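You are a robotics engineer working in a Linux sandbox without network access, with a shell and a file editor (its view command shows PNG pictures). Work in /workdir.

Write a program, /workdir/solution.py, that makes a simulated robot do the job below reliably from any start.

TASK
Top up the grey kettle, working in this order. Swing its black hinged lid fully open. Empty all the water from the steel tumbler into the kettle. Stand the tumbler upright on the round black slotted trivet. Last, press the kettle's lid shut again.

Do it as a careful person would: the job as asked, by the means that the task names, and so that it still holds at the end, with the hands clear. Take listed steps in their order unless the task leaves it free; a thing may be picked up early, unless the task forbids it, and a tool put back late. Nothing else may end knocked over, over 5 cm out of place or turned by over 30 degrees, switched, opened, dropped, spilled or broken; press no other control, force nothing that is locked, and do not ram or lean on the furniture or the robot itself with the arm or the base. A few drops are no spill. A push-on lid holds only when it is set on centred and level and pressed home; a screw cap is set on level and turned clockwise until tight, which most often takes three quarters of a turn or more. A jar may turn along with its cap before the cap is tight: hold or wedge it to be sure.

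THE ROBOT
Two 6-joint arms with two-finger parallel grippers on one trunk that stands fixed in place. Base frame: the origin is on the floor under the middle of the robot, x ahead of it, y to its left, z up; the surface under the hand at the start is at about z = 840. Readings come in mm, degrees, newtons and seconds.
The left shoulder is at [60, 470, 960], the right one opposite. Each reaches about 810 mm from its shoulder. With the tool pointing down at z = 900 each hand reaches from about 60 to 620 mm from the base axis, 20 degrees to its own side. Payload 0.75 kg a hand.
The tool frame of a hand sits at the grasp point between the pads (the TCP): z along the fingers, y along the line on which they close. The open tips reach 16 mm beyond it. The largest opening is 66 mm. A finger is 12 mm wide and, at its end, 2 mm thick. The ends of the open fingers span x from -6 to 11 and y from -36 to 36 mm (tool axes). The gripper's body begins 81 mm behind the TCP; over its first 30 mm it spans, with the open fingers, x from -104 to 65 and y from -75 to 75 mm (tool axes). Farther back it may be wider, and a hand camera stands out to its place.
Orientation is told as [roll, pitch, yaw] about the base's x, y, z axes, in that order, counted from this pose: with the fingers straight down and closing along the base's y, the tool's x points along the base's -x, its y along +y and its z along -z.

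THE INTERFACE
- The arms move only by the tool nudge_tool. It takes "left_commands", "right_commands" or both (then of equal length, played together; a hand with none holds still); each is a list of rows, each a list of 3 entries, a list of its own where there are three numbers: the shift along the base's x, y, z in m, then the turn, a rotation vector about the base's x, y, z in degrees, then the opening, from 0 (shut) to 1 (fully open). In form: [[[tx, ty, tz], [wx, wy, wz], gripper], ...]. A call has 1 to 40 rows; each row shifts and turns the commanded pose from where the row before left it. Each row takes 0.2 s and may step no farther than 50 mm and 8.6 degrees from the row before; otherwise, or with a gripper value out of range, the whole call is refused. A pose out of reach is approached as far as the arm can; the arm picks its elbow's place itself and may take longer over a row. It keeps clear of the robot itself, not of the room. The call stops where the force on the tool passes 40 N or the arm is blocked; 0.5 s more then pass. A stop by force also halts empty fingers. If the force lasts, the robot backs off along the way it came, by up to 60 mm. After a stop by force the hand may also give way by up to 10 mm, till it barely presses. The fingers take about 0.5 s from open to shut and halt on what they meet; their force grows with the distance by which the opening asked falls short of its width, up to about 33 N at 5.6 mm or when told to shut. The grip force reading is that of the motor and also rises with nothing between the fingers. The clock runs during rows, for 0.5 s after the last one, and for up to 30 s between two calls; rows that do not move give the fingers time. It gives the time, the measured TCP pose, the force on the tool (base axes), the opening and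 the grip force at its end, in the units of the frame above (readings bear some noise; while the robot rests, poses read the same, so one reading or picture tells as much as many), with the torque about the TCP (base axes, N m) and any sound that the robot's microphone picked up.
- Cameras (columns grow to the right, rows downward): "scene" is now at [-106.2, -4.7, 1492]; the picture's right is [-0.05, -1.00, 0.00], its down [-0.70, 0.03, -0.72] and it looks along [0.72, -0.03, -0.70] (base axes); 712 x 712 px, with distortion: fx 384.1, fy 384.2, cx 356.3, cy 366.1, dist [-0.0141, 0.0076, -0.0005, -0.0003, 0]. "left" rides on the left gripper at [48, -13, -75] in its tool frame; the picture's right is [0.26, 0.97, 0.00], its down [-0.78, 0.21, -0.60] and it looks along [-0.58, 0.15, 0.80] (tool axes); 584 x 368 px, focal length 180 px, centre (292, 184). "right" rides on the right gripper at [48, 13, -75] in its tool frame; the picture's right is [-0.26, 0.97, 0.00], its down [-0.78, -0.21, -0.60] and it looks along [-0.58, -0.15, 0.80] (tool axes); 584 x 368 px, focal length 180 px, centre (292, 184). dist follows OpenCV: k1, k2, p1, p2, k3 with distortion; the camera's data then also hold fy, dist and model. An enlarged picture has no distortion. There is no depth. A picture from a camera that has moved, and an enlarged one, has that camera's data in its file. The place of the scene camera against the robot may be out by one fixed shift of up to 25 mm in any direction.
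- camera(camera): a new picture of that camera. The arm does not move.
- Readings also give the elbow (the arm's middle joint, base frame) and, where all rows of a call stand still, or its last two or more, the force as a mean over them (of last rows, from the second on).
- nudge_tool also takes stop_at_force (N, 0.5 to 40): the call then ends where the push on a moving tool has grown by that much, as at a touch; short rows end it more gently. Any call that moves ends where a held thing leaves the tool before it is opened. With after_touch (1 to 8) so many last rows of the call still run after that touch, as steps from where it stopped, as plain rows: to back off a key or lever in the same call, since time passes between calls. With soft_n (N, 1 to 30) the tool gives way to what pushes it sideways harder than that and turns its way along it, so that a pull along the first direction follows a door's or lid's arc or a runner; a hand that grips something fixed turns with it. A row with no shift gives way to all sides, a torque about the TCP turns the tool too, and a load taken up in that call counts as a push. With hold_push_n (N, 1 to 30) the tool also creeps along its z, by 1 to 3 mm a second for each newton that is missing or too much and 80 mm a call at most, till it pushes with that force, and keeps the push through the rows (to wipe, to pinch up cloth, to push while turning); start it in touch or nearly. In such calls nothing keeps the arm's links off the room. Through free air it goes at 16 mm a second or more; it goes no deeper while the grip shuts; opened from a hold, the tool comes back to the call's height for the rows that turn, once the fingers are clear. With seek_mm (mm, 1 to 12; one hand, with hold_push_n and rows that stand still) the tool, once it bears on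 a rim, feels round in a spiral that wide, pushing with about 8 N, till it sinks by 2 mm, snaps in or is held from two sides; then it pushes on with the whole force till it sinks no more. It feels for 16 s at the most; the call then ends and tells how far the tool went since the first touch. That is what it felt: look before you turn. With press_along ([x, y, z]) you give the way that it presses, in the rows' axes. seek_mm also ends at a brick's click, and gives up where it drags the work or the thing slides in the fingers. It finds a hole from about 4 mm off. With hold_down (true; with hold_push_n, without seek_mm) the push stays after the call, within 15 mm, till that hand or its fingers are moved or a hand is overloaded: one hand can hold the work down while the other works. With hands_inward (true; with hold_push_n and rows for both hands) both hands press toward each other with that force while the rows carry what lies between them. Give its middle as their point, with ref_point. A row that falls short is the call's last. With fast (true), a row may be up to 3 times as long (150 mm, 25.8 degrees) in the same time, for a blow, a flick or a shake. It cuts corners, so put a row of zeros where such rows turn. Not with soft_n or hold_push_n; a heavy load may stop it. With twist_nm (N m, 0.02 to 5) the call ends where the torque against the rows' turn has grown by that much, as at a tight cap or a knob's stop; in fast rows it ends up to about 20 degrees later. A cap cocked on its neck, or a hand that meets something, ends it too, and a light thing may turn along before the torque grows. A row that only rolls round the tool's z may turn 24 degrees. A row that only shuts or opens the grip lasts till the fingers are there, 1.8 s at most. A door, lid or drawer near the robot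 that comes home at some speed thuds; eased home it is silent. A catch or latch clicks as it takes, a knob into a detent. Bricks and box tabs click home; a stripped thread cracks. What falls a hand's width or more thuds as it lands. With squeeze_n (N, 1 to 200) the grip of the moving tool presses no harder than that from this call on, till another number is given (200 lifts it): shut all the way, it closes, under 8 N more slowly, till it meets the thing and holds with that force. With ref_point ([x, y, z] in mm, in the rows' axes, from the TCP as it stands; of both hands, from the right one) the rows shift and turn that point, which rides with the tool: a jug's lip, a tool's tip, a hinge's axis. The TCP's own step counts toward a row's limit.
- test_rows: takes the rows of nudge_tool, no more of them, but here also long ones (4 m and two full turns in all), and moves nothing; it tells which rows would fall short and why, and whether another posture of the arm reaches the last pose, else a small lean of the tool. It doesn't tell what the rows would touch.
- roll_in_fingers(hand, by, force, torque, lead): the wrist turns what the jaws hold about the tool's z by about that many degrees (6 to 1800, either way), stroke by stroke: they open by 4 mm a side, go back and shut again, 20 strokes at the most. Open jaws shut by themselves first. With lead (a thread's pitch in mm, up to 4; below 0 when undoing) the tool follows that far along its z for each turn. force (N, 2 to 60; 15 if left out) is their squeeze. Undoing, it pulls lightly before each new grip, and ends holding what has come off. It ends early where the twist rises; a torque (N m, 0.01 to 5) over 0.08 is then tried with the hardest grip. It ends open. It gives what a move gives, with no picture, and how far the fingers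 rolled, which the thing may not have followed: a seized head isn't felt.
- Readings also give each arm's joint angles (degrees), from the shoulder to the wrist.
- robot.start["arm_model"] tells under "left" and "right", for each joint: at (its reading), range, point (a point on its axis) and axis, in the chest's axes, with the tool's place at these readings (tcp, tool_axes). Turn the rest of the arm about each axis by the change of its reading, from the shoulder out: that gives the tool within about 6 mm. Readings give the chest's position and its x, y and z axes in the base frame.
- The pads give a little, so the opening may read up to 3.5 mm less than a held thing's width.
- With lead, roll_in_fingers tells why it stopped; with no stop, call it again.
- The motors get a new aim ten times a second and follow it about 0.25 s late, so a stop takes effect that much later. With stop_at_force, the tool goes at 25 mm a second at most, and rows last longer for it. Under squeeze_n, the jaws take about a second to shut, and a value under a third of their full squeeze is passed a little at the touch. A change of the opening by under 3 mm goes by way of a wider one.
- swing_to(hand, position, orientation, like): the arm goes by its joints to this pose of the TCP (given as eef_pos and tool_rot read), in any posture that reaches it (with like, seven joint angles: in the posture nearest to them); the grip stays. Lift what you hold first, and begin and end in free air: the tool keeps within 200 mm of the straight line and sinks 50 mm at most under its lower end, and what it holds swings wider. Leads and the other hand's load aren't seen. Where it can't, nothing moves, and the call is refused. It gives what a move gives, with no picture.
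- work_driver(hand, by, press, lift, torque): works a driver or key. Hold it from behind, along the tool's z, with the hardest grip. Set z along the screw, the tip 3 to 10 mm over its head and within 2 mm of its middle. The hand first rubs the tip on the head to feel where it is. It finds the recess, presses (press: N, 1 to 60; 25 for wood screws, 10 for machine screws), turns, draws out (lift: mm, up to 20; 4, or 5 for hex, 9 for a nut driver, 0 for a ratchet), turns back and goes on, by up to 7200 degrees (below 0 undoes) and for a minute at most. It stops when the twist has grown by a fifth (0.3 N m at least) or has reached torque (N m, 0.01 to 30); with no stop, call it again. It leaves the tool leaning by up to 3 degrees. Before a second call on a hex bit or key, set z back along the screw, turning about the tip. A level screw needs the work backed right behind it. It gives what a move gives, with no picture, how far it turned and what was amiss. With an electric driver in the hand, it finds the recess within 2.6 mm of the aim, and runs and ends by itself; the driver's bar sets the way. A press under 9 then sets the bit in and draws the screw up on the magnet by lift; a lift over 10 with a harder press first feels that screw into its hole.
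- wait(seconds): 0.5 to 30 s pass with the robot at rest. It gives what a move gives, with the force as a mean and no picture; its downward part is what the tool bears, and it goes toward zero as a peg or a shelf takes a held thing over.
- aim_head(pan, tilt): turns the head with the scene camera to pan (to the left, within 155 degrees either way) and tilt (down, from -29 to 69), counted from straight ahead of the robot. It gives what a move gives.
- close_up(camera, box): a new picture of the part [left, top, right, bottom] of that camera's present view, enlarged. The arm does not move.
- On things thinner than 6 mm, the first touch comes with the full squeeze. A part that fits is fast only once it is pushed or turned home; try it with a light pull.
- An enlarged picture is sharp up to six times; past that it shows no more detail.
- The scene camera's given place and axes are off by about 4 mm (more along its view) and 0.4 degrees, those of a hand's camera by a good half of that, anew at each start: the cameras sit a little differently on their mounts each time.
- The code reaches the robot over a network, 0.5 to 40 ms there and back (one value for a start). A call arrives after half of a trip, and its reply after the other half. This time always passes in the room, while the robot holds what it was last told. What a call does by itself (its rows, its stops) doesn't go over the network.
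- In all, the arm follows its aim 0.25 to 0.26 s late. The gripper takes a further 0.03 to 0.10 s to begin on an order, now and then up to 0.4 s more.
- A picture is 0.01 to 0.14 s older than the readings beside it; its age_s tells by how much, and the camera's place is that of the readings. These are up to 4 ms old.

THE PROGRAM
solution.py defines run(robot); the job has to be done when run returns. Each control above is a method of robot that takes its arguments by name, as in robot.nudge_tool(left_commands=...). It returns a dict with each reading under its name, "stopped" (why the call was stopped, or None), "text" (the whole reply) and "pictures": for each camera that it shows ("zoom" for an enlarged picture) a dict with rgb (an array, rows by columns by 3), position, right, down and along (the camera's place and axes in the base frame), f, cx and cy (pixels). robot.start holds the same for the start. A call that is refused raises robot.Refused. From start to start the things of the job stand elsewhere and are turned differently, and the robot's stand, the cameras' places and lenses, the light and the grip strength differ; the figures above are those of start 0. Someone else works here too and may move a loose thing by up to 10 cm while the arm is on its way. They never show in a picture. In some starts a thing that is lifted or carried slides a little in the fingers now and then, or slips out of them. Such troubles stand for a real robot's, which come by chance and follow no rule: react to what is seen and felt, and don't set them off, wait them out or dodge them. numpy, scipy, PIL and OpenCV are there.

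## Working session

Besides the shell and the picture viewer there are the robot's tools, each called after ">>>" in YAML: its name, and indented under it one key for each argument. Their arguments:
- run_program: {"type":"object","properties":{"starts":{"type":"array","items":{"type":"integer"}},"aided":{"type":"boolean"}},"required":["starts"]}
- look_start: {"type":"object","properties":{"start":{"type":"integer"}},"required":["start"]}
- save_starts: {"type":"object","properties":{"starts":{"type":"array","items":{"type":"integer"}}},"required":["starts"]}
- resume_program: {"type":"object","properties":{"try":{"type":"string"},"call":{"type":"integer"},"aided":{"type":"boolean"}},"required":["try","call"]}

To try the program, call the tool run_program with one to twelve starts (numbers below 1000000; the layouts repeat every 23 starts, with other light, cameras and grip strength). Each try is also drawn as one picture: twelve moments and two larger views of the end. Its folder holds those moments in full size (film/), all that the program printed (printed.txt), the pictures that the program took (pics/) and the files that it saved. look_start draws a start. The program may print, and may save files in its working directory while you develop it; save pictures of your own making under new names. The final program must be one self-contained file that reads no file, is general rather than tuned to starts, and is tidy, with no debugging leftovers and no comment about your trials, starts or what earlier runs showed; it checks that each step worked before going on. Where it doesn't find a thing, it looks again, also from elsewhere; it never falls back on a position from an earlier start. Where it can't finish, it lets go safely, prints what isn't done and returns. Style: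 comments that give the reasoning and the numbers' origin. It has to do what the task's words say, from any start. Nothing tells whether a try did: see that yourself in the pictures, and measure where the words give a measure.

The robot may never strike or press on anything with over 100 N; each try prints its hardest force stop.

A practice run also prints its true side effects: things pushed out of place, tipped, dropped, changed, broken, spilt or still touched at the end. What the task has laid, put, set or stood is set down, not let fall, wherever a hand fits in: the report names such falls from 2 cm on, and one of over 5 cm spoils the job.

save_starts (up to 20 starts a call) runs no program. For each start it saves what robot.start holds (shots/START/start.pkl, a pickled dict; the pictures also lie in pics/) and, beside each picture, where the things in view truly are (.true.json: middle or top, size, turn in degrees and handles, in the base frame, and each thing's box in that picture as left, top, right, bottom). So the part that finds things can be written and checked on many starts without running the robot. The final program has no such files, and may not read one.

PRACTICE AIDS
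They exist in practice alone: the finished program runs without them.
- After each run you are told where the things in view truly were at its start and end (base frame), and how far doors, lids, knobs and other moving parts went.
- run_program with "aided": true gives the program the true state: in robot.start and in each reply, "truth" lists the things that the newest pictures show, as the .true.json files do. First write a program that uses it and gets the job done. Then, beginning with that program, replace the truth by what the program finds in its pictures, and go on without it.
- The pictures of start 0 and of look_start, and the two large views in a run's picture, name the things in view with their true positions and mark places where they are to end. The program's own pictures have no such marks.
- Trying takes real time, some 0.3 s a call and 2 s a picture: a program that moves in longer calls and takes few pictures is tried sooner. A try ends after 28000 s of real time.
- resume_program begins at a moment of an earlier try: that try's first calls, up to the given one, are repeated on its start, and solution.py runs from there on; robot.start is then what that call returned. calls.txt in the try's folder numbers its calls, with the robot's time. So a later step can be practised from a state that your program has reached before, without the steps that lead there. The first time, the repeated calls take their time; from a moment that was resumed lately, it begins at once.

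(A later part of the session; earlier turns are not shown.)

```bash
cd /workdir && cat src/00_head.py src/20_arm.py; cat dev/h3.py; cat dev/h1.py
```

```text
"""Tops up the kettle: opens its lid, empties the tumbler into it, stands the tumbler on the
trivet and presses the lid shut.

The hands truly lie some degrees from where they are read, while the open fingers pass the
tumbler by only 4 mm. So both arms and all three cameras are first calibrated against the
speckles of the counter. The things are then found by matching their outlines to the edges in
enlarged pictures, and every motion is chosen from many candidates, by how well the arm can
follow it and how much room it leaves. A thing is looked at again just before it is touched,
and each step's result is looked at before the next one begins. After a setback all things are
found anew and the step is planned again.
"""


# ------------------------------------------------------------------ the arms

# Link sizes and joint ranges as robot.start["arm_model"] gives them. The joints are waist,
# shoulder, elbow, forearm roll, wrist pitch and hand roll; at zero all links point up.
UPPER_ARM = np.array([59.6, 0.0, 300.0])
FOREARM, HAND = 300.0, 199.7
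FOOT = np.array([0.0, 0.0, -127.0])         # the arm's mounting plate, from the shoulder
# The ranges keep 5 degrees off the stops. The elbow stays bent by 35 degrees, because on a
# straighter arm the joints' friction alone reads as a force near the 40 N that ends a move.
JOINT_LOW = np.array([-170.0, -99, 35, -165, -100, -168])
JOINT_HIGH = np.array([170.0, 65, 170, 165, 121, 168])
OPENING = 66.0
MOST_ROWS = 40                              # in one call
TOOL_DOWN = np.diag([-1.0, 1, -1])          # the tool's axes where its orientation reads zero


def arm_links(q):
    """Elbow, wrist, TCP (all from the shoulder) and tool axes at these joint angles."""
    waist = rot_z(q[..., 0])
    elbow = apply(waist @ rot_y(q[..., 1]), UPPER_ARM)
    forearm = waist @ rot_y(q[..., 1] + q[..., 2])
    wrist = elbow + FOREARM * forearm[..., 2]
    tool = forearm @ rot_z(q[..., 3]) @ rot_y(q[..., 4]) @ rot_z(q[..., 5])
    return elbow, wrist, wrist + HAND * tool[..., 2], tool


def arm_joints(tcp, tool, roll):
    """The elbow-up joint angles for a pose, with the forearm rolled least from `roll`.

    At a straight wrist the forearm's roll is undetermined. Within about 2 degrees of that it
    is left as it was, which costs less than a degree of the tool's direction.
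    """
    wrist = tcp - HAND * tool[..., 2]
    upper, reach = norm(UPPER_ARM), norm(wrist)
    kink = atan2(UPPER_ARM[0], UPPER_ARM[2])
    waist = atan2(wrist[..., 1], wrist[..., 0])
    shoulder = (atan2(norm(wrist[..., :2]), wrist[..., 2]) - kink
                - acos((reach ** 2 + upper ** 2 - FOREARM ** 2) / (2 * reach * upper)))
    elbow = acos((reach ** 2 - upper ** 2 - FOREARM ** 2) / (2 * upper * FOREARM)) + kink
    m = inv(rot_z(waist) @ rot_y(shoulder + elbow)) @ tool
    bend = (1 - m[..., 2, 2] ** 2) ** 2
    change = wrap(2 * (atan2(m[..., 1, 2], m[..., 0, 2]) - roll)) / 2
    roll = roll + change * bend / (bend + sin(2) ** 4)
    m = rot_z(-roll) @ m
    pitch = atan2(m[..., 0, 2], m[..., 2, 2])
    m = rot_y(-pitch) @ m
    return np.stack([waist, shoulder, elbow, roll, pitch, atan2(m[..., 1, 0], m[..., 0, 0])], -1)


def in_range(q, slack=0):
    return ((q > JOINT_LOW - slack) & (q < JOINT_HIGH + slack)).all(-1)


class Arm:
    """One arm: where its hand truly is, and moves that make up for friction and sag.

    The readings are off by a fixed error in each joint's zero, a lean of the mounting plate
    and the seat of the hand camera. These are unknown at first and are set by Calibration.
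    """

    def __init__(self, robot, side):
        self.robot, self.side = robot, side
        self.sign = 1 if side == "right" else -1
        self.mirror = np.array([self.sign, 1, 1, self.sign, 1, self.sign])
        self.shoulder = np.array([60.0, -470.0 * self.sign, 960.0])
        self.zeros, self.lean, self.base = np.zeros(6), np.eye(3), self.shoulder
        self.seat = np.zeros(6)
        self.grip = 1.0
        self.hold, self.load = None, 0.0    # how the tumbler sits in the fingers, and its kg
        self.way = np.zeros(6)              # the way that each joint last moved
        self.take(robot.start)
        self.home = self.aim = self.q
        self.command = self.q + self.lead(self.q, self.way)
        self.bias = np.zeros(6)             # what the commands need beyond their lead

    def set_errors(self, errors):
        self.zeros, self.seat = errors[:6], errors[11:]
        self.lean = rot([errors[6], errors[7], 0])
        self.base = self.shoulder + FOOT - self.lean @ FOOT + errors[8:11]

    def take(self, reply):
        """Note the readings of a reply."""
        self.q = np.delete(np.array(reply[self.side + "_joint angles"], float), 2) * self.mirror
        turn = Rotation.from_euler("xyz", reply[self.side + "_tool_rot"], degrees=True)
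        self.reading = (self.q, np.array(reply[self.side + "_eef_pos"], float),
                        turn.as_matrix() @ TOOL_DOWN)
        self.opening = reply[self.side + "_opening"]

    def grips_tumbler(self):
        """Shut on the tumbler, the fingers read 50 to 64 mm, by how high they hold it."""
        return 44 < self.opening < 65

    def like_left(self, posture):
        """This arm's mirror image of a posture of the left arm."""
        return posture * np.where([1, 0, 0, 1, 0, 1], -self.sign, 1)

    # -- true poses

    def links(self, q):
        """True elbow, wrist, TCP and tool axes at these joint readings."""
        *points, tool = arm_links(q + self.zeros)
        return [self.base + apply(self.lean, point) for point in points] + [self.lean @ tool]

    def pose(self, reading=None):
        """The true TCP and tool axes. The pose reading is finer than the joint readings."""
        q, tcp, tool = reading or self.reading
        _, _, told_tcp, told_tool = arm_links(q)
        _, _, true_tcp, true_tool = self.links(q)
        turn = true_tool @ told_tool.T
        return true_tcp + turn @ (tcp - self.shoulder - told_tcp), turn @ tool

    def true_view(self, view, reading):
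        """A picture of the hand camera with the camera where it truly was."""
        _, told_tcp, told_tool = reading
        tcp, tool = self.pose(reading)
        position = tcp + tool @ (told_tool.T @ (view.position - told_tcp) + self.seat[:3])
        axes = tool @ rot(self.seat[3:]) @ told_tool.T @ view.axes
        return View(view.rgb, position, axes, view.focal, view.centre)

    def axes(self, point, pitch, slant=0.0, roll=0.0):
        """Tool axes that point from the shoulder toward the point, pitched down, slanted to
        the left and rolled. With no slant the forearm needn't roll, so the wrist can pass
        through its straight, singular posture."""
        local = apply(self.lean.T, point - self.base)
        heading = atan2(local[..., 1], local[..., 0]) + slant
        return self.lean @ rot_z(heading) @ rot_y(pitch + 90.0) @ rot_z(roll)

    def joints(self, tcp, tool, near=None):
        """Joint readings for a true pose, with the forearm rolled little or as in near."""
        roll = 0.0 if near is None else near[..., 3] + self.zeros[3]
        local = apply(self.lean.T, tcp - self.base)
        return arm_joints(local, self.lean.T @ tool, roll) - self.zeros

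    def joint_path(self, tcps, tools, near=None):
        """Joint readings along poses (first axis), each wrist posture near the one before."""
        path = []
        for tcp, tool in zip(tcps, tools):
            near = self.joints(tcp, tool, near)
            path.append(near)

    # -- moving

    def lead(self, q, way):
        """How far the command must be ahead of each joint to move it that way.

        Stepping the joints to and fro shows it. Friction leaves the shoulder and the elbow a
        play that grows with the torque that they bear, to 2.3 degrees or 20 mm at full stretch.
        The play is taken a little small, so that a joint that turns back does not overshoot.
        """
        elbow, wrist, tcp, _ = [norm(point[:2]) / 1000 for point in arm_links(q)]
        # Torques in N m, from the kg that the links' ends bear.
        at_elbow = 9.81 * (1.25 * (wrist - elbow) + 0.4 * (tcp - wrist) + self.load * (tcp - elbow))
        at_shoulder = max(at_elbow + 9.81 * (2.1 + self.load) * elbow * np.sign(q[1] + 11.2), 1)
        forward = np.r_[0.07, 0.3 - 0.085 * at_shoulder, 0.1 - 0.05 * at_elbow, 0.05, -0.05, 0.05]
        backward = -np.r_[0.07, 0.45 + 0.265 * at_shoulder, 0.2 + 0.1 * at_elbow, 0.05, 0.2, 0.05]
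        return (forward + backward) / 2 + way * (forward - backward) / 2

    def learn(self):
        """Take the error at rest in free air for a fault of the lead, and aim anew from here.

        The limits are the largest such faults. They keep a blocked hand from pushing ever harder.
        """
        limit = np.array([0.5, 0.8, 0.8, 2, 2, 2])
        self.bias = np.clip(self.command - self.q - self.lead(self.q, self.way), -limit, limit)
        self.aim = self.q

    def finish(self, reply):
        """Note how a move ended, and raise a Setback if it did not get there."""
        self.take(reply)
        stray = norm(arm_links(self.q)[2] - arm_links(self.aim)[2])
        if reply["stopped"] or stray > 40 or abs(self.q - self.aim).max() > 40:
            self.aim, self.command, self.bias = self.q, self.q + self.lead(self.q, 0), np.zeros(6)
            raise Setback(f"the {self.side} arm did not get there ({reply['stopped']})")

    def swing(self, path):
        """Go straight in the joints through these postures. Rows are no good for changing the
        posture, since they can stall at a straight wrist. Short legs keep swing_to on the line."""
        for goal in path:
            legs = int(np.ceil(abs((goal - self.q) / [45, 45, 45, 90, 70, 180]).max() - 0.01))
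            for q in np.linspace(self.q, goal, legs + 1)[1:]:
                self.way = np.where(abs(q - self.q) > 0.5, np.sign(q - self.q), self.way)
                command = q + self.lead(q, self.way)
                _, _, tcp, tool = arm_links(command)
                turn = Rotation.from_matrix(tool @ TOOL_DOWN).as_euler("xyz", degrees=True)
                try:
                    reply = self.robot.swing_to(
                        hand=self.side, position=(self.shoulder + tcp).tolist(),
                        orientation=turn.tolist(),
                        like=np.insert(command * self.mirror, 2, 0).tolist())
                except self.robot.Refused:
                    # swing_to wants more room than there is right beside a thing.
                    self.follow([q], (20, 6))
                    continue
                self.aim, self.command, self.bias = q, command, np.zeros(6)
                self.finish(reply)

    def send(self, steps, rest=1, relaxed=False, **options):
        """One call from the last aim through these joint readings."""
        commands, last = [self.command], self.aim
        for q in steps:
            moves = abs(q - last) > 0.1     # less than that is the readings' rounding
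            self.way = np.where(moves, np.sign(q - last), self.way) * (not relaxed)
            last = np.where(moves, q, last)
            commands.append(q + self.lead(q, self.way) + self.bias)
        self.aim, self.command = steps[-1], commands[-1]
        _, _, tcps, tools = arm_links(np.array(commands))
        rows = []
        for shift, turn in zip(np.diff(tcps, axis=0), rotvec(tools[1:] @ inv(tools[:-1]))):
            parts = int(max(norm(shift) / 48, norm(turn) / 8.4)) + 1
            rows += [[(shift / parts / 1000).tolist(), (turn / parts).tolist(), self.grip]] * parts
        rows += [[[0, 0, 0], [0, 0, 0], self.grip]] * rest
        for first in range(0, len(rows), MOST_ROWS):
            part = {self.side + "_commands": rows[first:first + MOST_ROWS]}
            reply = self.robot.nudge_tool(**part, **options)
            if reply["stopped"]:
                break
        self.finish(reply)

    def follow(self, path, pace, touching=False):
        """Go along a joint path at pace = (mm, degrees) a row, easing in and out."""
        if not touching:
            self.learn()
        path = np.vstack([self.aim, path])
        _, _, tcps, tools = arm_links(path)
        length = np.maximum(norm(np.diff(tcps, axis=0)) / pace[0],
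                            norm(rotvec(tools[1:] @ inv(tools[:-1]))) / pace[1])
        length = np.maximum(length, abs(np.diff(path, axis=0)).max(1) / 10)
        along = np.r_[0, np.cumsum(length + 1e-6)]
        # A call ends at rest, so each call's part is eased by itself, which takes spare rows.
        ends = np.linspace(0, along[-1], int(along[-1] / (MOST_ROWS - 6)) + 2)
        for start, end in zip(ends, ends[1:]):
            count = int(np.ceil(end - start + min(2, end - start)))
            speed = np.minimum(np.minimum(np.arange(count), np.arange(count)[::-1]) + 1, 3)
            marks = start + (end - start) * np.cumsum(speed) / speed.sum()
            self.send(np.array([np.interp(marks, along, q) for q in path.T]).T)

    def move(self, poses, pace, touching=False):
        """Go through true poses = (TCPs, tool axes), unless a joint would pass its stop. A roll
        that goes beyond half a turn shows as a jump, and would turn the hand the wrong way."""
        path = self.joint_path(*poses, near=self.q)
        if not in_range(path, 8).all() or abs(np.diff([self.q, *path], axis=0)).max() > 120:
            raise Setback(f"the {self.side} arm cannot go that way from its posture")
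        self.follow(path, pace, touching)

    def settle(self, tcp, tool, within=1.7, tries=8):
        """Work off what is left of the error at a true pose."""
        bias = self.bias
        for _ in range(tries):
            now_tcp, now_tool = self.pose()
            # A degree counts as 1.5 mm. The damping keeps a straight wrist from rolling.
            error = np.r_[tcp - now_tcp, 1.5 * rotvec(tool @ now_tool.T)]
            if norm(error[:3]) < within and norm(error[3:]) < 1.2 * within:
                return
            _, _, tcps, tools = self.links(self.q + np.vstack([np.zeros(6), np.eye(6)]))
            jacobian = np.vstack([(tcps[1:] - tcps[0]).T, 1.5 * rotvec(tools[1:] @ tools[0].T).T])
            step = np.linalg.solve(jacobian.T @ jacobian + 0.05 * np.eye(6), jacobian.T @ error)
            self.learn()
            self.send([self.q + 0.8 * step], rest=2)
        # The hand rests on something, and the push on that is no fault of the lead.
        self.bias = bias

    def set_grip(self, opening, **options):
        """Work the fingers. The arm waits midway in its play, where it does not creep."""
        self.grip = float(np.clip(opening / OPENING, 0, 1))
        self.send([self.aim], rest=6, relaxed=True, **options)

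    def relax(self):
        """Stop pushing: aim at where the arm is, midway within the play of its friction."""
        self.send([self.q], relaxed=True)
exec(open('/workdir/dev/h2.py').read().rsplit('if __name__',1)[0])
def joint(self,arm,K=4,blur=2.0,D=0.2,far_too=True):
    pose,last=arm.pose(),arm.hold.numbers
    views=[self.edges(self.enlarged("scene", self.scene, *arm.hold.tumbler(*pose).window())), Edges(arm.true_view(self.picture(arm),arm.reading),[])]
    def score(guesses,blur,views=views,doubt=D):
        change=norm((guesses.T-last)*[1,1,1,3]); t=Hold(*guesses).tumbler(*pose)
        return sum(v.score(t,blur) for v in views)-doubt*change
    slides=[np.arange(-far,far+1,3) for far in (18,33,24,0)]
    guesses=last[:,None]+choices(*slides)
    starts=[last]
    for vs in ([views[:1],views] if far_too else [views]):
        s=score(guesses,blur,vs)
        for _ in range(K):
            g=guesses[:,s.argmax()]; starts.append(g); s[norm(guesses.T-g)<7]=-np.inf
    fits=[refine(score,g,(1.5,0.7,0.3)) for g in starts]
    hold=Hold(*max(fits,key=lambda f:score(f,0.6))); t=hold.tumbler(*pose)
    return hold,[v.quality(t) for v in views]
DATA=[(f.split('/')[1],d) for f in sorted(glob.glob('runs/03[56]_*/holds.pkl')) for d in pickle.load(open(f,'rb'))]
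if __name__=='__main__':
  for kw in (dict(K=2,blur=1.5,far_too=False),dict(K=4,blur=1.5,far_too=False),dict(K=3,blur=1.5),dict(K=3,blur=2.5)):
    print(kw); Q=[]; t=time.process_time()
    for f,d in DATA:
        eyes,arm,far,near=load(d); h,q=joint(eyes,arm,**kw); e,a=err(h,arm,d); Q.append(q[1])
        if norm(e)>(12 if '78' in f else 8.5) or abs(a)>2.5 or q[1]<.36: print(' ',f,d['n'],'real',d['real'][:3],'last',d['last'][:3],'both',h.numbers,'q',*[None if x is None else round(float(x),2) for x in q],'e',e,round(a,1))
    print('  near quality',np.percentile(Q,[0,5,50]).round(2).tolist(),'cpu',(time.process_time()-t)/len(DATA))
exec(open('/workdir/dev/off.py').read())
from mont import mont
class Replay:
    start=Fake.start
def load(d):
    cal=Calibration(arms); cal.use(d['errors'])
    for a,(q,r,o) in zip(arms,d['arms']): a.q,a.reading,a.opening,a.hold=q,r,o,None
    arm=arms[d['side']=='right']; arm.hold=Hold(*d['last'])
    eyes=Eyes(Fake,arms,cal); far,near=View(**d['far']),View(**d['near'])
    eyes.enlarged=lambda *a: far; eyes.picture=lambda arm: near
    return eyes,arm,far,near
def draw(view,things,scale=1):
    im=cv2.resize(cv2.convertScaleAbs(view.rgb[...,::-1],alpha=1.3),None,fx=scale,fy=scale)
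    for t,c in things:
        for cu in t.outline(view.position):
            for p in view.pixel(cu):
                if np.isfinite(p).all() and abs(p).max()<5000: cv2.circle(im,tuple((p*scale).astype(int).tolist()),2,c,-1)
    return im
if __name__=='__main__':
    ims=[]
    for d in pickle.load(open(sys.argv[1]+'/holds.pkl','rb')):
        eyes,arm,far,near=load(d); v=arm.true_view(near,arm.reading)
        ims.append(draw(v,[(Hold(*d['got']).tumbler(*arm.pose()),(0,255,0))]))
    mont(ims[:9],'/tmp/m.png',3,520)
```

```bash
cd /workdir && cat src/40_shapes.py; cat dev/inject.py dev/collect.py dev/trace.py dev/mk.sh dev/sub.py
```

```text
# ------------------------------------------------------------------ shapes
# All sizes are measured in enlarged pictures from the calibrated cameras. A thing gives its
# distance from points, for planning, and its outline, for finding it in a picture. An outline
# is a list of curves with a point every 5 mm or so, NaN where hidden. A thing made from arrays
# stands for many guesses, and its curves then have one more axis in front.

def box_points(x, y, z, step):
    """Points on the faces of a box with these ranges."""
    axes = [np.linspace(low, high, int((high - low) / step) + 2) for low, high in (x, y, z)]
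    points = vec(*np.meshgrid(*axes)).reshape(-1, 3)
    return points[((points == points.min(0)) | (points == points.max(0))).any(1)]


# In tool axes: rail, wrist, the housing on top and its post, and the hand camera underneath.
HAND_PARTS = [box_points((-22, 22), (-75, 75), (-110, -81), 23),
              box_points((-26, 26), (-28, 28), (-215, -120), 30),
              box_points((-104, -56), (-22, 22), (-137, -88), 25),
              box_points((-55, -25), (-10, 10), (-125, -105), 31),
              box_points((30, 65), (-24, 24), (-95, -74), 25)]
# Cross sections of a finger: z, its span in x, and its inner and outer face beyond the opening.
FINGER = np.array([[17, -2, 8, 0, 2], [8, -5, 9, 0, 5], [0, -7, 10, 1, 8], [-10, -11, 12, 1, 12],
                   [-20, -14, 13, 2, 16], [-32, -19, 15, 2, 21], [-45, -24, 22, 3, 27],
                   [-58, -28, 28, 4, 29], [-72, -20, 20, 4, 29]], float)


def fingers(opening):
    return [np.array([[x, side * (opening / 2 + y), z] for z, low, high, inner, outer in FINGER
                      for x in (low, (low + high) / 2, high) for y in (inner, outer)])
            for side in (-1, 1)]


def hand_points(opening):
    return np.vstack(fingers(opening) + HAND_PARTS)


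def to_rod(points, start, end, radius):
    start, run = np.asarray(start, float), np.subtract(end, start)
    share = np.clip((points - start) @ run / (run @ run), 0, 1)
    return norm(points - start - share[..., None] * run) - radius


def to_prism(*beyond):
    """The distance to a solid, from how far a point is beyond each of its crossing bounds."""
    beyond = np.stack(np.broadcast_arrays(*beyond), -1)
    return norm(np.maximum(beyond, 0)) + np.minimum(beyond.max(-1), 0)


def cone_sides(eye, low, high, count):
    """The two sides of a cone about the z axis between two (height, radius), as seen from the
    eye, and the angles between which it faces the eye."""
    (z0, r0), (z1, r1) = low, high
    half = acos((r0 + (r1 - r0) / (z1 - z0) * (eye[..., 2] - z0)) / norm(eye[..., :2]))
    facing = atan2(eye[..., 1], eye[..., 0]) + np.array([-half, half])
    z, radius = np.linspace(low, high, count).T
    return [vec(radius * cos(angle), radius * sin(angle), z) for angle in facing[..., None]], facing


def shown(where, curve):
    return np.where(np.asarray(where)[..., None], curve, np.nan)


class Thing:
    # The share of its outline that must lie on edges: a true place gives 0.45 to 0.75, and a
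    # wrong one up to 0.25.
    GOOD = 0.35

    def shifted(self, x, y, z=0.0):
        other = copy.copy(self)
        other.place = self.place + vec(x, y, z)
        return other


class Kettle(Thing):
    """Its own axes start on the counter under the middle of its body, with x to the spout."""

    RIM, RIM_RADIUS, FOOT_RADIUS = 198.0, 60.0, 80.0
    HINGE = np.array([-61.5, 0, 199])
    KNOB, KNOB_RADIUS = np.array([13.0, 0, 224]), 12.0
    LID_RADIUS, LID_FRONT = 59.0, 42.0
    LID_UNDER, LID_EDGE, LID_TOP = 192.0, 199.5, 209.0
    OPEN = 82.0                             # the hinge's stop
    HANDLE = np.array([[-58.0, 0, 178], [-104, 0, 180], [-123, 0, 160], [-126, 0, 59],
                       [-107, 0, 42], [-75, 0, 37]])

    def __init__(self, x, y, heading=0.0, lid=0.0):
        self.place, self.heading, self.lid = vec(x, y, COUNTER), heading, lid
        self.axes = rot_z(heading)

    def world(self, points):
        return self.place + np.asarray(points, float) @ self.axes.T

    def on_lid(self, points, lid):
        """Where points of the shut lid (kettle's axes) are when it is open by that angle."""
        return self.world(self.HINGE + apply(rot_y(-np.asarray(lid, float)), points - self.HINGE))

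    def lid_axes(self, lid):
        return self.axes @ rot_y(-np.asarray(lid, float))

    def hull(self):
        return self.world(np.vstack([arc(88, 0, 24), arc(66, 215, 24), [[86, 0, 200]],
                                     self.HANDLE + [-16, 14, 12], self.HANDLE + [-16, -14, 12]]))

    def window(self):
        """The middle and the reach of a close look at it."""
        return self.place + 140 * UP, 200

    def radius(self, height):
        return np.interp(height, [0, self.RIM], [self.FOOT_RADIUS, self.RIM_RADIUS])

    def to_body(self, points):
        p = (points - self.place) @ self.axes
        parts = [to_prism(norm(p[..., :2]) - self.radius(p[..., 2]), p[..., 2] - self.RIM),
                 to_rod(p, (50, 0, 186), (69, 0, 186), 11),         # spout
                 to_rod(p, (-38, 65, 22), (-56, 97, 22), 20)]       # switch
        parts += [to_rod(p, a, b, 12) for a, b in zip(self.HANDLE, self.HANDLE[1:])]
        return np.min(parts, 0)

    def to_lid(self, points, lid, knob=True):
        p = (points - self.world(self.HINGE)) @ self.lid_axes(lid) + self.HINGE
        radius = norm(p[..., :2])
        dome = self.LID_TOP - 6 * np.minimum(radius / self.LID_RADIUS, 1) ** 2
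        distance = to_prism(np.maximum(radius - self.LID_RADIUS, p[..., 0] - self.LID_FRONT),
                            np.maximum(p[..., 2] - dome, self.LID_UNDER - p[..., 2]))
        if knob:
            distance = np.minimum(distance, to_rod(p, self.KNOB - 12 * UP, self.KNOB - 3 * UP,
                                                   self.KNOB_RADIUS + 1))
        return distance

    def distance(self, points):
        # The exact shape is slow to ask, and is only needed close by.
        distance = to_rod(points, self.world((-20, 0, 60)), self.world((-20, 0, 200)), 135)
        near = points[distance < 40]
        distance[distance < 40] = np.minimum(self.to_body(near), self.to_lid(near, self.lid))
        return distance

    def outline(self, eye, rough=False):
        """A rough outline is only what looks much the same at any heading."""
        eye = apply(inv(self.axes), eye - self.place)
        sides, facing = cone_sides(eye, (27, 78.5), (187, 60.9), 28)
        spout = np.exp(-(np.linspace(-180, 180, 73) / 16) ** 2)
        curves = [arc(58.5 + 17.2 * spout, self.RIM - 2.8 * spout, 73, -180, 180)]
        # The body's sides and both edges of its black foot; from above, the rim hides them.
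        foot = [arc(78.4, 15.2, 40, *facing), arc(79.8, 2.4, 24, facing[0] + 35, facing[1] - 35)]
        curves += [shown((facing[1] - facing[0] > 70)[..., None], curve) for curve in sides + foot]
        if not rough:
            curves += self.handle_outline(eye) + self.lid_outline(eye)
        return [placed(curve, self.place, self.axes) for curve in curves]

    def handle_outline(self, eye):
        line = finer(self.HANDLE, 6)
        ray = eye[..., None, :] - line
        across = np.cross(np.gradient(line, axis=0), ray)
        # It is hidden where the ray to the eye leads through the body.
        share = np.clip(-(line * ray)[..., :2].sum(-1) / norm(ray[..., :2]) ** 2, 0, 1)
        nearest = line + share[..., None] * ray
        seen = norm(nearest[..., :2]) > self.radius(nearest[..., 2]) - 3
        seen |= nearest[..., 2] > self.RIM + 35
        return [shown(seen, line + side * across / norm(across)[..., None]) for side in (-11, 11)]

    def lid_outline(self, eye):
        def edge(radius, front, z):
            corner = acos(front / radius)
            return [arc(radius, z, 46, corner, 360 - corner),
                    vec(front, np.linspace(-0.9, 0.9, 15) * radius * sin(corner), z)]

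        middle = self.LID_EDGE * UP
        toward = apply(rot_y(self.lid), eye - self.HINGE) + self.HINGE - middle
        toward = (toward / norm(toward)[..., None])[..., None, :]
        rise = toward[..., 2]
        round_edge, front_edge = edge(self.LID_RADIUS, self.LID_FRONT, self.LID_EDGE)
        # The round edge of a shut lid lies on the rim, and would match with the lid open too.
        curves = [shown(np.asarray(self.lid)[..., None] > 20, round_edge), front_edge,
                  shown(rise > -0.3, self.KNOB + arc(11.3, 0, 21))]
        # Seen from the side, the near half of its skirt shows, and the skyline of its dome.
        for curve in edge(52.8, 37.6, self.LID_UNDER):
            near = (curve * toward)[..., :2].sum(-1) > 0
            curves.append(shown((rise < 0) | ((rise < 0.4) & near), curve))
        dome = np.array([self.LID_RADIUS, self.LID_RADIUS, self.LID_TOP - self.LID_EDGE])
        turn = rot_z(atan2(toward[..., 1], toward[..., 0]))
        turn = turn @ rot_y(-atan2(rise / dome[2], norm(toward[..., :2]) / dome[0]) - 90)
        skyline = middle + dome * apply(turn, arc(1, 0, 25, -80, 80))
        curves.append(shown((abs(rise - 0.1) < 0.2) & (skyline[..., 0] < self.LID_FRONT), skyline))
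        return [self.HINGE + (curve - self.HINGE) @ rot_y(self.lid) for curve in curves]


class Tumbler(Thing):
    HEIGHT, RIM_RADIUS = 95.0, 38.0
    PROFILE = np.array([[1, 26.2], [83, 33.4], [HEIGHT, RIM_RADIUS]])   # height and radius

    def __init__(self, x, y, z=COUNTER, axes=np.eye(3)):
        self.place, self.axes = vec(x, y, z), axes

    @classmethod
    def radius(cls, height):
        return np.interp(height, *cls.PROFILE.T)

    @classmethod
    def points(cls):
        return np.vstack([arc(cls.radius(z), z, 17)[1:] for z in (0, 25, 50, 75, cls.HEIGHT)])

    def hull(self):
        return placed(self.points() * [1.2, 1.2, 1], self.place, self.axes)

    def window(self):
        return self.place + 50 * self.axes[:, 2], 130

    def distance(self, points):
        p = points - self.place
        return to_prism(norm(p[..., :2]) - self.radius(p[..., 2]), p[..., 2] - self.HEIGHT)

    def outline(self, eye, rough=False):
        eye = apply(inv(self.axes), eye - self.place)
        sides, facing = cone_sides(eye, *self.PROFILE[:2], 18)
        # The far half of an end shows only from beyond that end.
        whole = [facing[0], facing[0] + 360]
        rim = np.where(eye[..., 2] > self.HEIGHT, whole, facing)
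        foot = np.where(eye[..., 2] < 0, whole, facing)
        curves = sides + [arc(self.RIM_RADIUS, self.HEIGHT, 48, *rim), arc(25.8, 1, 20, *foot)]
        return [placed(curve, self.place, self.axes) for curve in curves]


class Trivet(Thing):
    HEIGHT, RADIUS = 18.0, 90.0
    GOOD = 0.43                             # its slats give a ring beside the true one about 0.35

    def __init__(self, x, y):
        self.place = vec(x, y, COUNTER)

    def hull(self):
        return self.place + np.vstack([arc(self.RADIUS + 10, z, 24) for z in (0, self.HEIGHT)])

    def window(self):
        return self.place, 140

    def slats(self):
        return self.place + np.array([arc(radius, self.HEIGHT, 40) for radius in range(20, 75, 5)])

    def level(self, x, y):
        """The height of what a tumbler stands on at this place."""
        on_it = np.hypot(x - self.place[0], y - self.place[1]) < self.RADIUS
        return COUNTER + self.HEIGHT * on_it

    def distance(self, points):
        p = points - self.place
        return to_prism(norm(p[..., :2]) - self.RADIUS, p[..., 2] - self.HEIGHT)

    def outline(self, eye, rough=False):
        """The outer and the inner edge of its ring."""
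        return [self.place[..., None, :] + edge for edge in (arc(89.2, 17, 73), arc(82, 18, 73))]

# ---- development only: injected troubles
_run2=run
def run(robot):
    seed=int(np.asarray(robot.start['pictures']['scene']['rgb'])[100].astype(int).sum()); rng=np.random.default_rng(seed)
    todo=set(KINDS); log('INJECT',todo)
    def off():
        a=rng.uniform(0,360); r=rng.uniform(30,100); return r*cos(a),r*sin(a)
    def before(method,kind,thing,when=lambda *a,**k:True):
        f=getattr(Job,method)
        def g(self,*a,**k):
            if kind in todo and when(*a,**k):
                todo.discard(kind); d=off(); log('INJECT',kind,np.array(d)); setattr(self,thing,getattr(self,thing).shifted(*d))
            return f(self,*a,**k)
        setattr(Job,method,g)
    before('swing_lid','open','kettle',lambda closing: not closing)
    before('swing_lid','shut','kettle',lambda closing: closing)
    before('empty_tumbler','pour','kettle')
    before('empty_tumbler','cup','tumbler')
    before('stand_tumbler','trivet','trivet')
    move=Arm.move
    def m(self,poses,pace,*a,**k):
        if 'slip' in todo and self.hold and pace==(6,4):
            todo.discard('slip'); log('INJECT slip')
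            move(self,(poses[0][:1],poses[1][:1]),pace); self.set_grip(OPENING); self.grip=0.0
            return move(self,(poses[0][1:],poses[1][1:]),pace)
        return move(self,poses,pace,*a,**k)
    def m2(self,poses,pace,*a,**k):
        if 'out' in todo and self.hold and pace==(6,4):
            todo.discard('out'); log('INJECT out'); tcp,tool=poses[0][:1]-[0,0,7],poses[1][:1]
            move(self,(tcp,tool),pace); self.set_grip(OPENING); back=tool[0][:,2]*[1,1,0]; back=back/norm(back)
            move(self,(tcp-55*back,tool),pace); self.set_grip(0); return
        return m(self,poses,pace,*a,**k)
    Arm.move=m2
    in_hand=Eyes.in_hand; late=rng.random()<.6; delta=np.array([-5,-20,16,0.]) if rng.random()<.5 else np.array([-5,-10,-14,0.]); state={}
    def ih(self,arm):
        if 'swivel' not in todo: return in_hand(self,arm)
        t=arm.hold.tumbler(*arm.pose()); high=t.place[2]>COUNTER+150
        if (high and not late) or acos(t.axes[2,2])>30:
            todo.discard('swivel'); log('INJECT swivel shows, late',late,delta); return in_hand(self,arm)
        return Hold(*Hold().numbers+delta) if state.get('pour') else in_hand(self,arm)
    Eyes.in_hand=ih
    fetch=Job.fetch; aside=Job.set_aside
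    def f2(self,*a):
        state['pour']=self.full; return fetch(self,*a)
    def a2(self,*a):
        state['pour']=False; r=aside(self,*a); state['pour']=self.full; return r
    Job.fetch=f2; Job.set_aside=a2
    _run2(robot)

# ---- development only: pictures of the tumbler in the hand
_run3=run
def run(robot):
    seed=int(np.asarray(robot.start['pictures']['scene']['rgb'])[100].astype(int).sum()); rng=np.random.default_rng(seed)
    data=[]; pick=Job.pick_up; in_hand=Eyes.in_hand; enlarged=Eyes.enlarged; state={}
    def p(self,stand):
        real=Hold(rng.uniform(0,12),rng.uniform(35,47),rng.uniform(28,42)) if OFFSET else Hold(); log('INJECT hold',real.numbers)
        stand.pose=lambda hold,back,up: Stand.pose(stand,real,back,up); state['real']=real.numbers
        try: return pick(self,stand)
        finally: del stand.pose
    def e(self,*a):
        state['far']=enlarged(self,*a); return state['far']
    def ih(self,arm):
        last=arm.hold.numbers; hold=in_hand(self,arm); near=self.picture(arm)
        data.append(dict(far=vars(state['far']),near=vars(near),errors=self.calibration.errors,side=arm.side,last=last,got=hold.numbers,real=state.get('real'),
            arms=[(a.q,a.reading,a.opening) for a in self.arms],T=copy.deepcopy(self.robot.T.get('steel tumbler')),n=self.robot.n))
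        pickle.dump(data,open('holds.pkl','wb')); return hold
    Job.pick_up=p; Eyes.in_hand=ih; Eyes.enlarged=e
    _run3(robot)

# ---- development only
import pickle, sys, time, traceback
_log=open('log.txt','w') if __name__=='<run_path>' else sys.stdout
np.set_printoptions(precision=1,suppress=True,linewidth=200)
def log(*a): print(*a,file=_log,flush=True)
def truth(t):
    T={}
    for o in t: T.setdefault(o['name'],{}).update(o)
    return T
def true_kettle(T):
    l=T['kettle lid']; y=T['kettle']['yaw']; h=vec(cos(y),sin(y),0); o=np.array(l['pivot'])-61.5*h
    return Kettle(o[0],o[1],y+180,l['now'])
class Spy:
    def __init__(s,robot): s.robot=robot; s.start=robot.start; s.Refused=robot.Refused; s.T=truth(robot.start.get('truth') or []); s.n=0; s.last=robot.start; s.pics=0
    def __getattr__(s,name):
        def call(**k):
            try: r=getattr(s.robot,name)(**k)
            except s.Refused as e:
                s.n+=1; log('   ! refused',s.n,name,str(e)[:150]); raise
            s.n+=1; T=truth(r.get('truth') or [])
            if 'left_eef_pos' in r: s.last=r
            if r.get('stopped') or r.get('heard'): log('   !',s.n,name,r.get('stopped'),r.get('heard'),r.get('left_force'),r.get('right_force'))
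            for n in ('kettle','steel tumbler','trivet'):
                if n in T and 'centre' in T[n] and 'centre' in s.T.get(n,{}):
                    d=np.subtract(T[n]['centre'],s.T[n]['centre']); near=min(norm(np.subtract(s.last[a+'_eef_pos'],T[n]['centre'])) for a in SIDES)
                    if norm(d)>3 and not(n=='steel tumbler' and near<45): log('   ! moved',s.n,name,n,d,'yaw',s.T[n]['yaw'],T[n]['yaw'],'nearest tcp',round(near),'t',r.get('time'))
            for n in T: s.T.setdefault(n,{}).update(T[n])
            return r
        return call
def tell(thing,T):
    if thing is None: return 'None'
    if isinstance(thing,Kettle):
        o=f'kettle {thing.place} h{thing.heading:.1f} lid{thing.lid:.1f}'
        if T: k=true_kettle(T); o+=f' (err {thing.place-k.place} h{wrap(thing.heading-k.heading):.1f} lid{k.lid:.1f})'
    elif isinstance(thing,Trivet):
        o=f'trivet {thing.place}'
        if T: o+=f" (err {thing.place[:2]-T['trivet']['top'][:2]})"
    else:
        o=f'cup {thing.place}'
        if T: o+=f" (err {thing.place+[0,0,48.5]-T['steel tumbler']['centre']} tilt {T['steel tumbler']['tilt']})"
    return o
def short(x):
    if hasattr(x,'cost'): return type(x).__name__+str({k:(v.side if k=='arm' else np.round(v,1).tolist()) for k,v in vars(x).items() if not callable(v)})
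    return x if isinstance(x,(str,bool)) else x.side if isinstance(x,Arm) else ''
def traced(name):
    f=getattr(Job,name)
    def g(self,*a,**k):
        t=time.process_time()
        if name not in('look','confirm','check_hold'): log('>',name,*[short(x) for x in a],'call',self.robot.n,'t',self.robot.last['time'])
        try: r=f(self,*a,**k)
        except Exception as e:
            log('<!',name,'raised',repr(e),'call',self.robot.n); raise
        T=self.robot.T
        if name=='look': log('  look',self.robot.n,*[tell(x,T) for x in self.things()],'cpu',round(time.process_time()-t,1))
        elif name=='confirm': log('  confirm',self.robot.n,short(a[1]) if a[1:] else '',tell(getattr(self,a[0]),T))
        elif name=='check_hold':
            arm=a[0]; c=arm.hold.tumbler(*arm.pose()); o=''
            if T: u=T['steel tumbler']; o=f"err {c.axes.T@(c.place+c.axes@[0,0,48.5]-u['centre'])} true tilt {u['tilt']}"
            log('  hold',self.robot.n,arm.hold.numbers,'open',arm.opening,'tilt',round(acos(c.axes[2,2]),1),o)
        elif name in('lower','fetch'): log('< ',name,short(r))
        return r
    setattr(Job,name,g)
for n in 'calibrate look confirm check_hold swing_by_knob swing_by_edge shut_lid lower pick_up put_down tip_out set_aside fetch empty_tumbler withdraw'.split(): traced(n)
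_follow=Arm.follow
def follow(self,path,*a,**k):
    r=_follow(self,path,*a,**k); d=self.q-path[-1]; e=self.pose()[0]-self.links(np.asarray(path[-1]))[2]
    if abs(d).max()>4 or norm(e)>10: log('   ! off the path',self.side,'q',self.q,'meant',path[-1],'tcp error',e,'call',self.robot.n)
    return r
Arm.follow=follow
_solve=Calibration.solve
def solve(self):
    n=len(self.sightings); _solve(self); log('   sightings',n,[self.count(a) for a in self.arms],'worst misfit',max(round(float(np.median(abs(m))),2) for m in self.misfits(self.errors)))
    log('   errors',np.round(self.errors,2).tolist())
Calibration.solve=solve
_grain=Edges.grain
def grain(self,p):
    g=_grain(self,p); log('      grain',p.mean((0,1)),round(float(g),2)); return g
Edges.grain=grain
_quality=Edges.quality
def quality(self,thing):
    q=_quality(self,thing); log('      q',type(thing).__name__,thing.place,None if q is None else round(float(q),2),'hand' if self.view.position[0]>0 else ''); return q
Edges.quality=quality
_run=run
def run(robot):
    spy=Spy(robot)
    try: _run(spy)
    except Exception: log(traceback.format_exc()); raise
    log('END calls',spy.n,'t',spy.last['time'])
_settle=Arm.settle; _send=Arm.send
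MOVES=[]
def settle(self,tcp,tool,*a,**k):
    n=self.robot.n; self.trace=[self.pose()[0]-tcp]; self.goal=tcp
    _settle(self,tcp,tool,*a,**k)
    log('    settle',self.side,'calls',self.robot.n-n,'e',int(self.q[2]),'left',self.trace[-1],round(norm(rotvec(tool@self.pose()[1].T)),1),'z',np.array(self.trace)[:,2],'BAD' if norm(self.trace[-1])>2.5 else ''); self.goal=None
Arm.settle=settle
def send(self,steps,*a,**k):
    q0,c0,w0=self.q,self.command,self.way
    try: _send(self,steps,*a,**k)
    finally:
        MOVES.append(dict(side=self.side,n=self.robot.n,q0=q0,c0=c0,w0=w0,aim=np.array(steps[-1]),steps=len(steps),c=self.command,w=self.way,q=self.q,bias=self.bias,load=self.load,settle=getattr(self,'goal',None) is not None,reading=self.reading,t=self.robot.last['time']))
        pickle.dump(MOVES,open('moves.pkl','wb'))
    if getattr(self,'goal',None) is not None: self.trace.append(self.pose()[0]-self.goal)
Arm.send=send
_gauge=Eyes.gauge
def gauge(self,k): _gauge(self,k); log('   gauge',self.calibration.errors[2])
Eyes.gauge=gauge
#!/bin/bash
cd /workdir; cat src/[0-8]*.py dev/trace.py $1 > solution.py; python3 -m py_compile solution.py
def sub(f,a,b):
    f='/workdir/src/'+f; s=open(f).read(); assert s.count(a)==1,(f,a,s.count(a)); open(f,'w').write(s.replace(a,b))
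def between(f,a,b,new):
    f='/workdir/src/'+f; s=open(f).read(); i=s.index(a); j=s.index(b,i); open(f,'w').write(s[:i]+new+s[j:])
```

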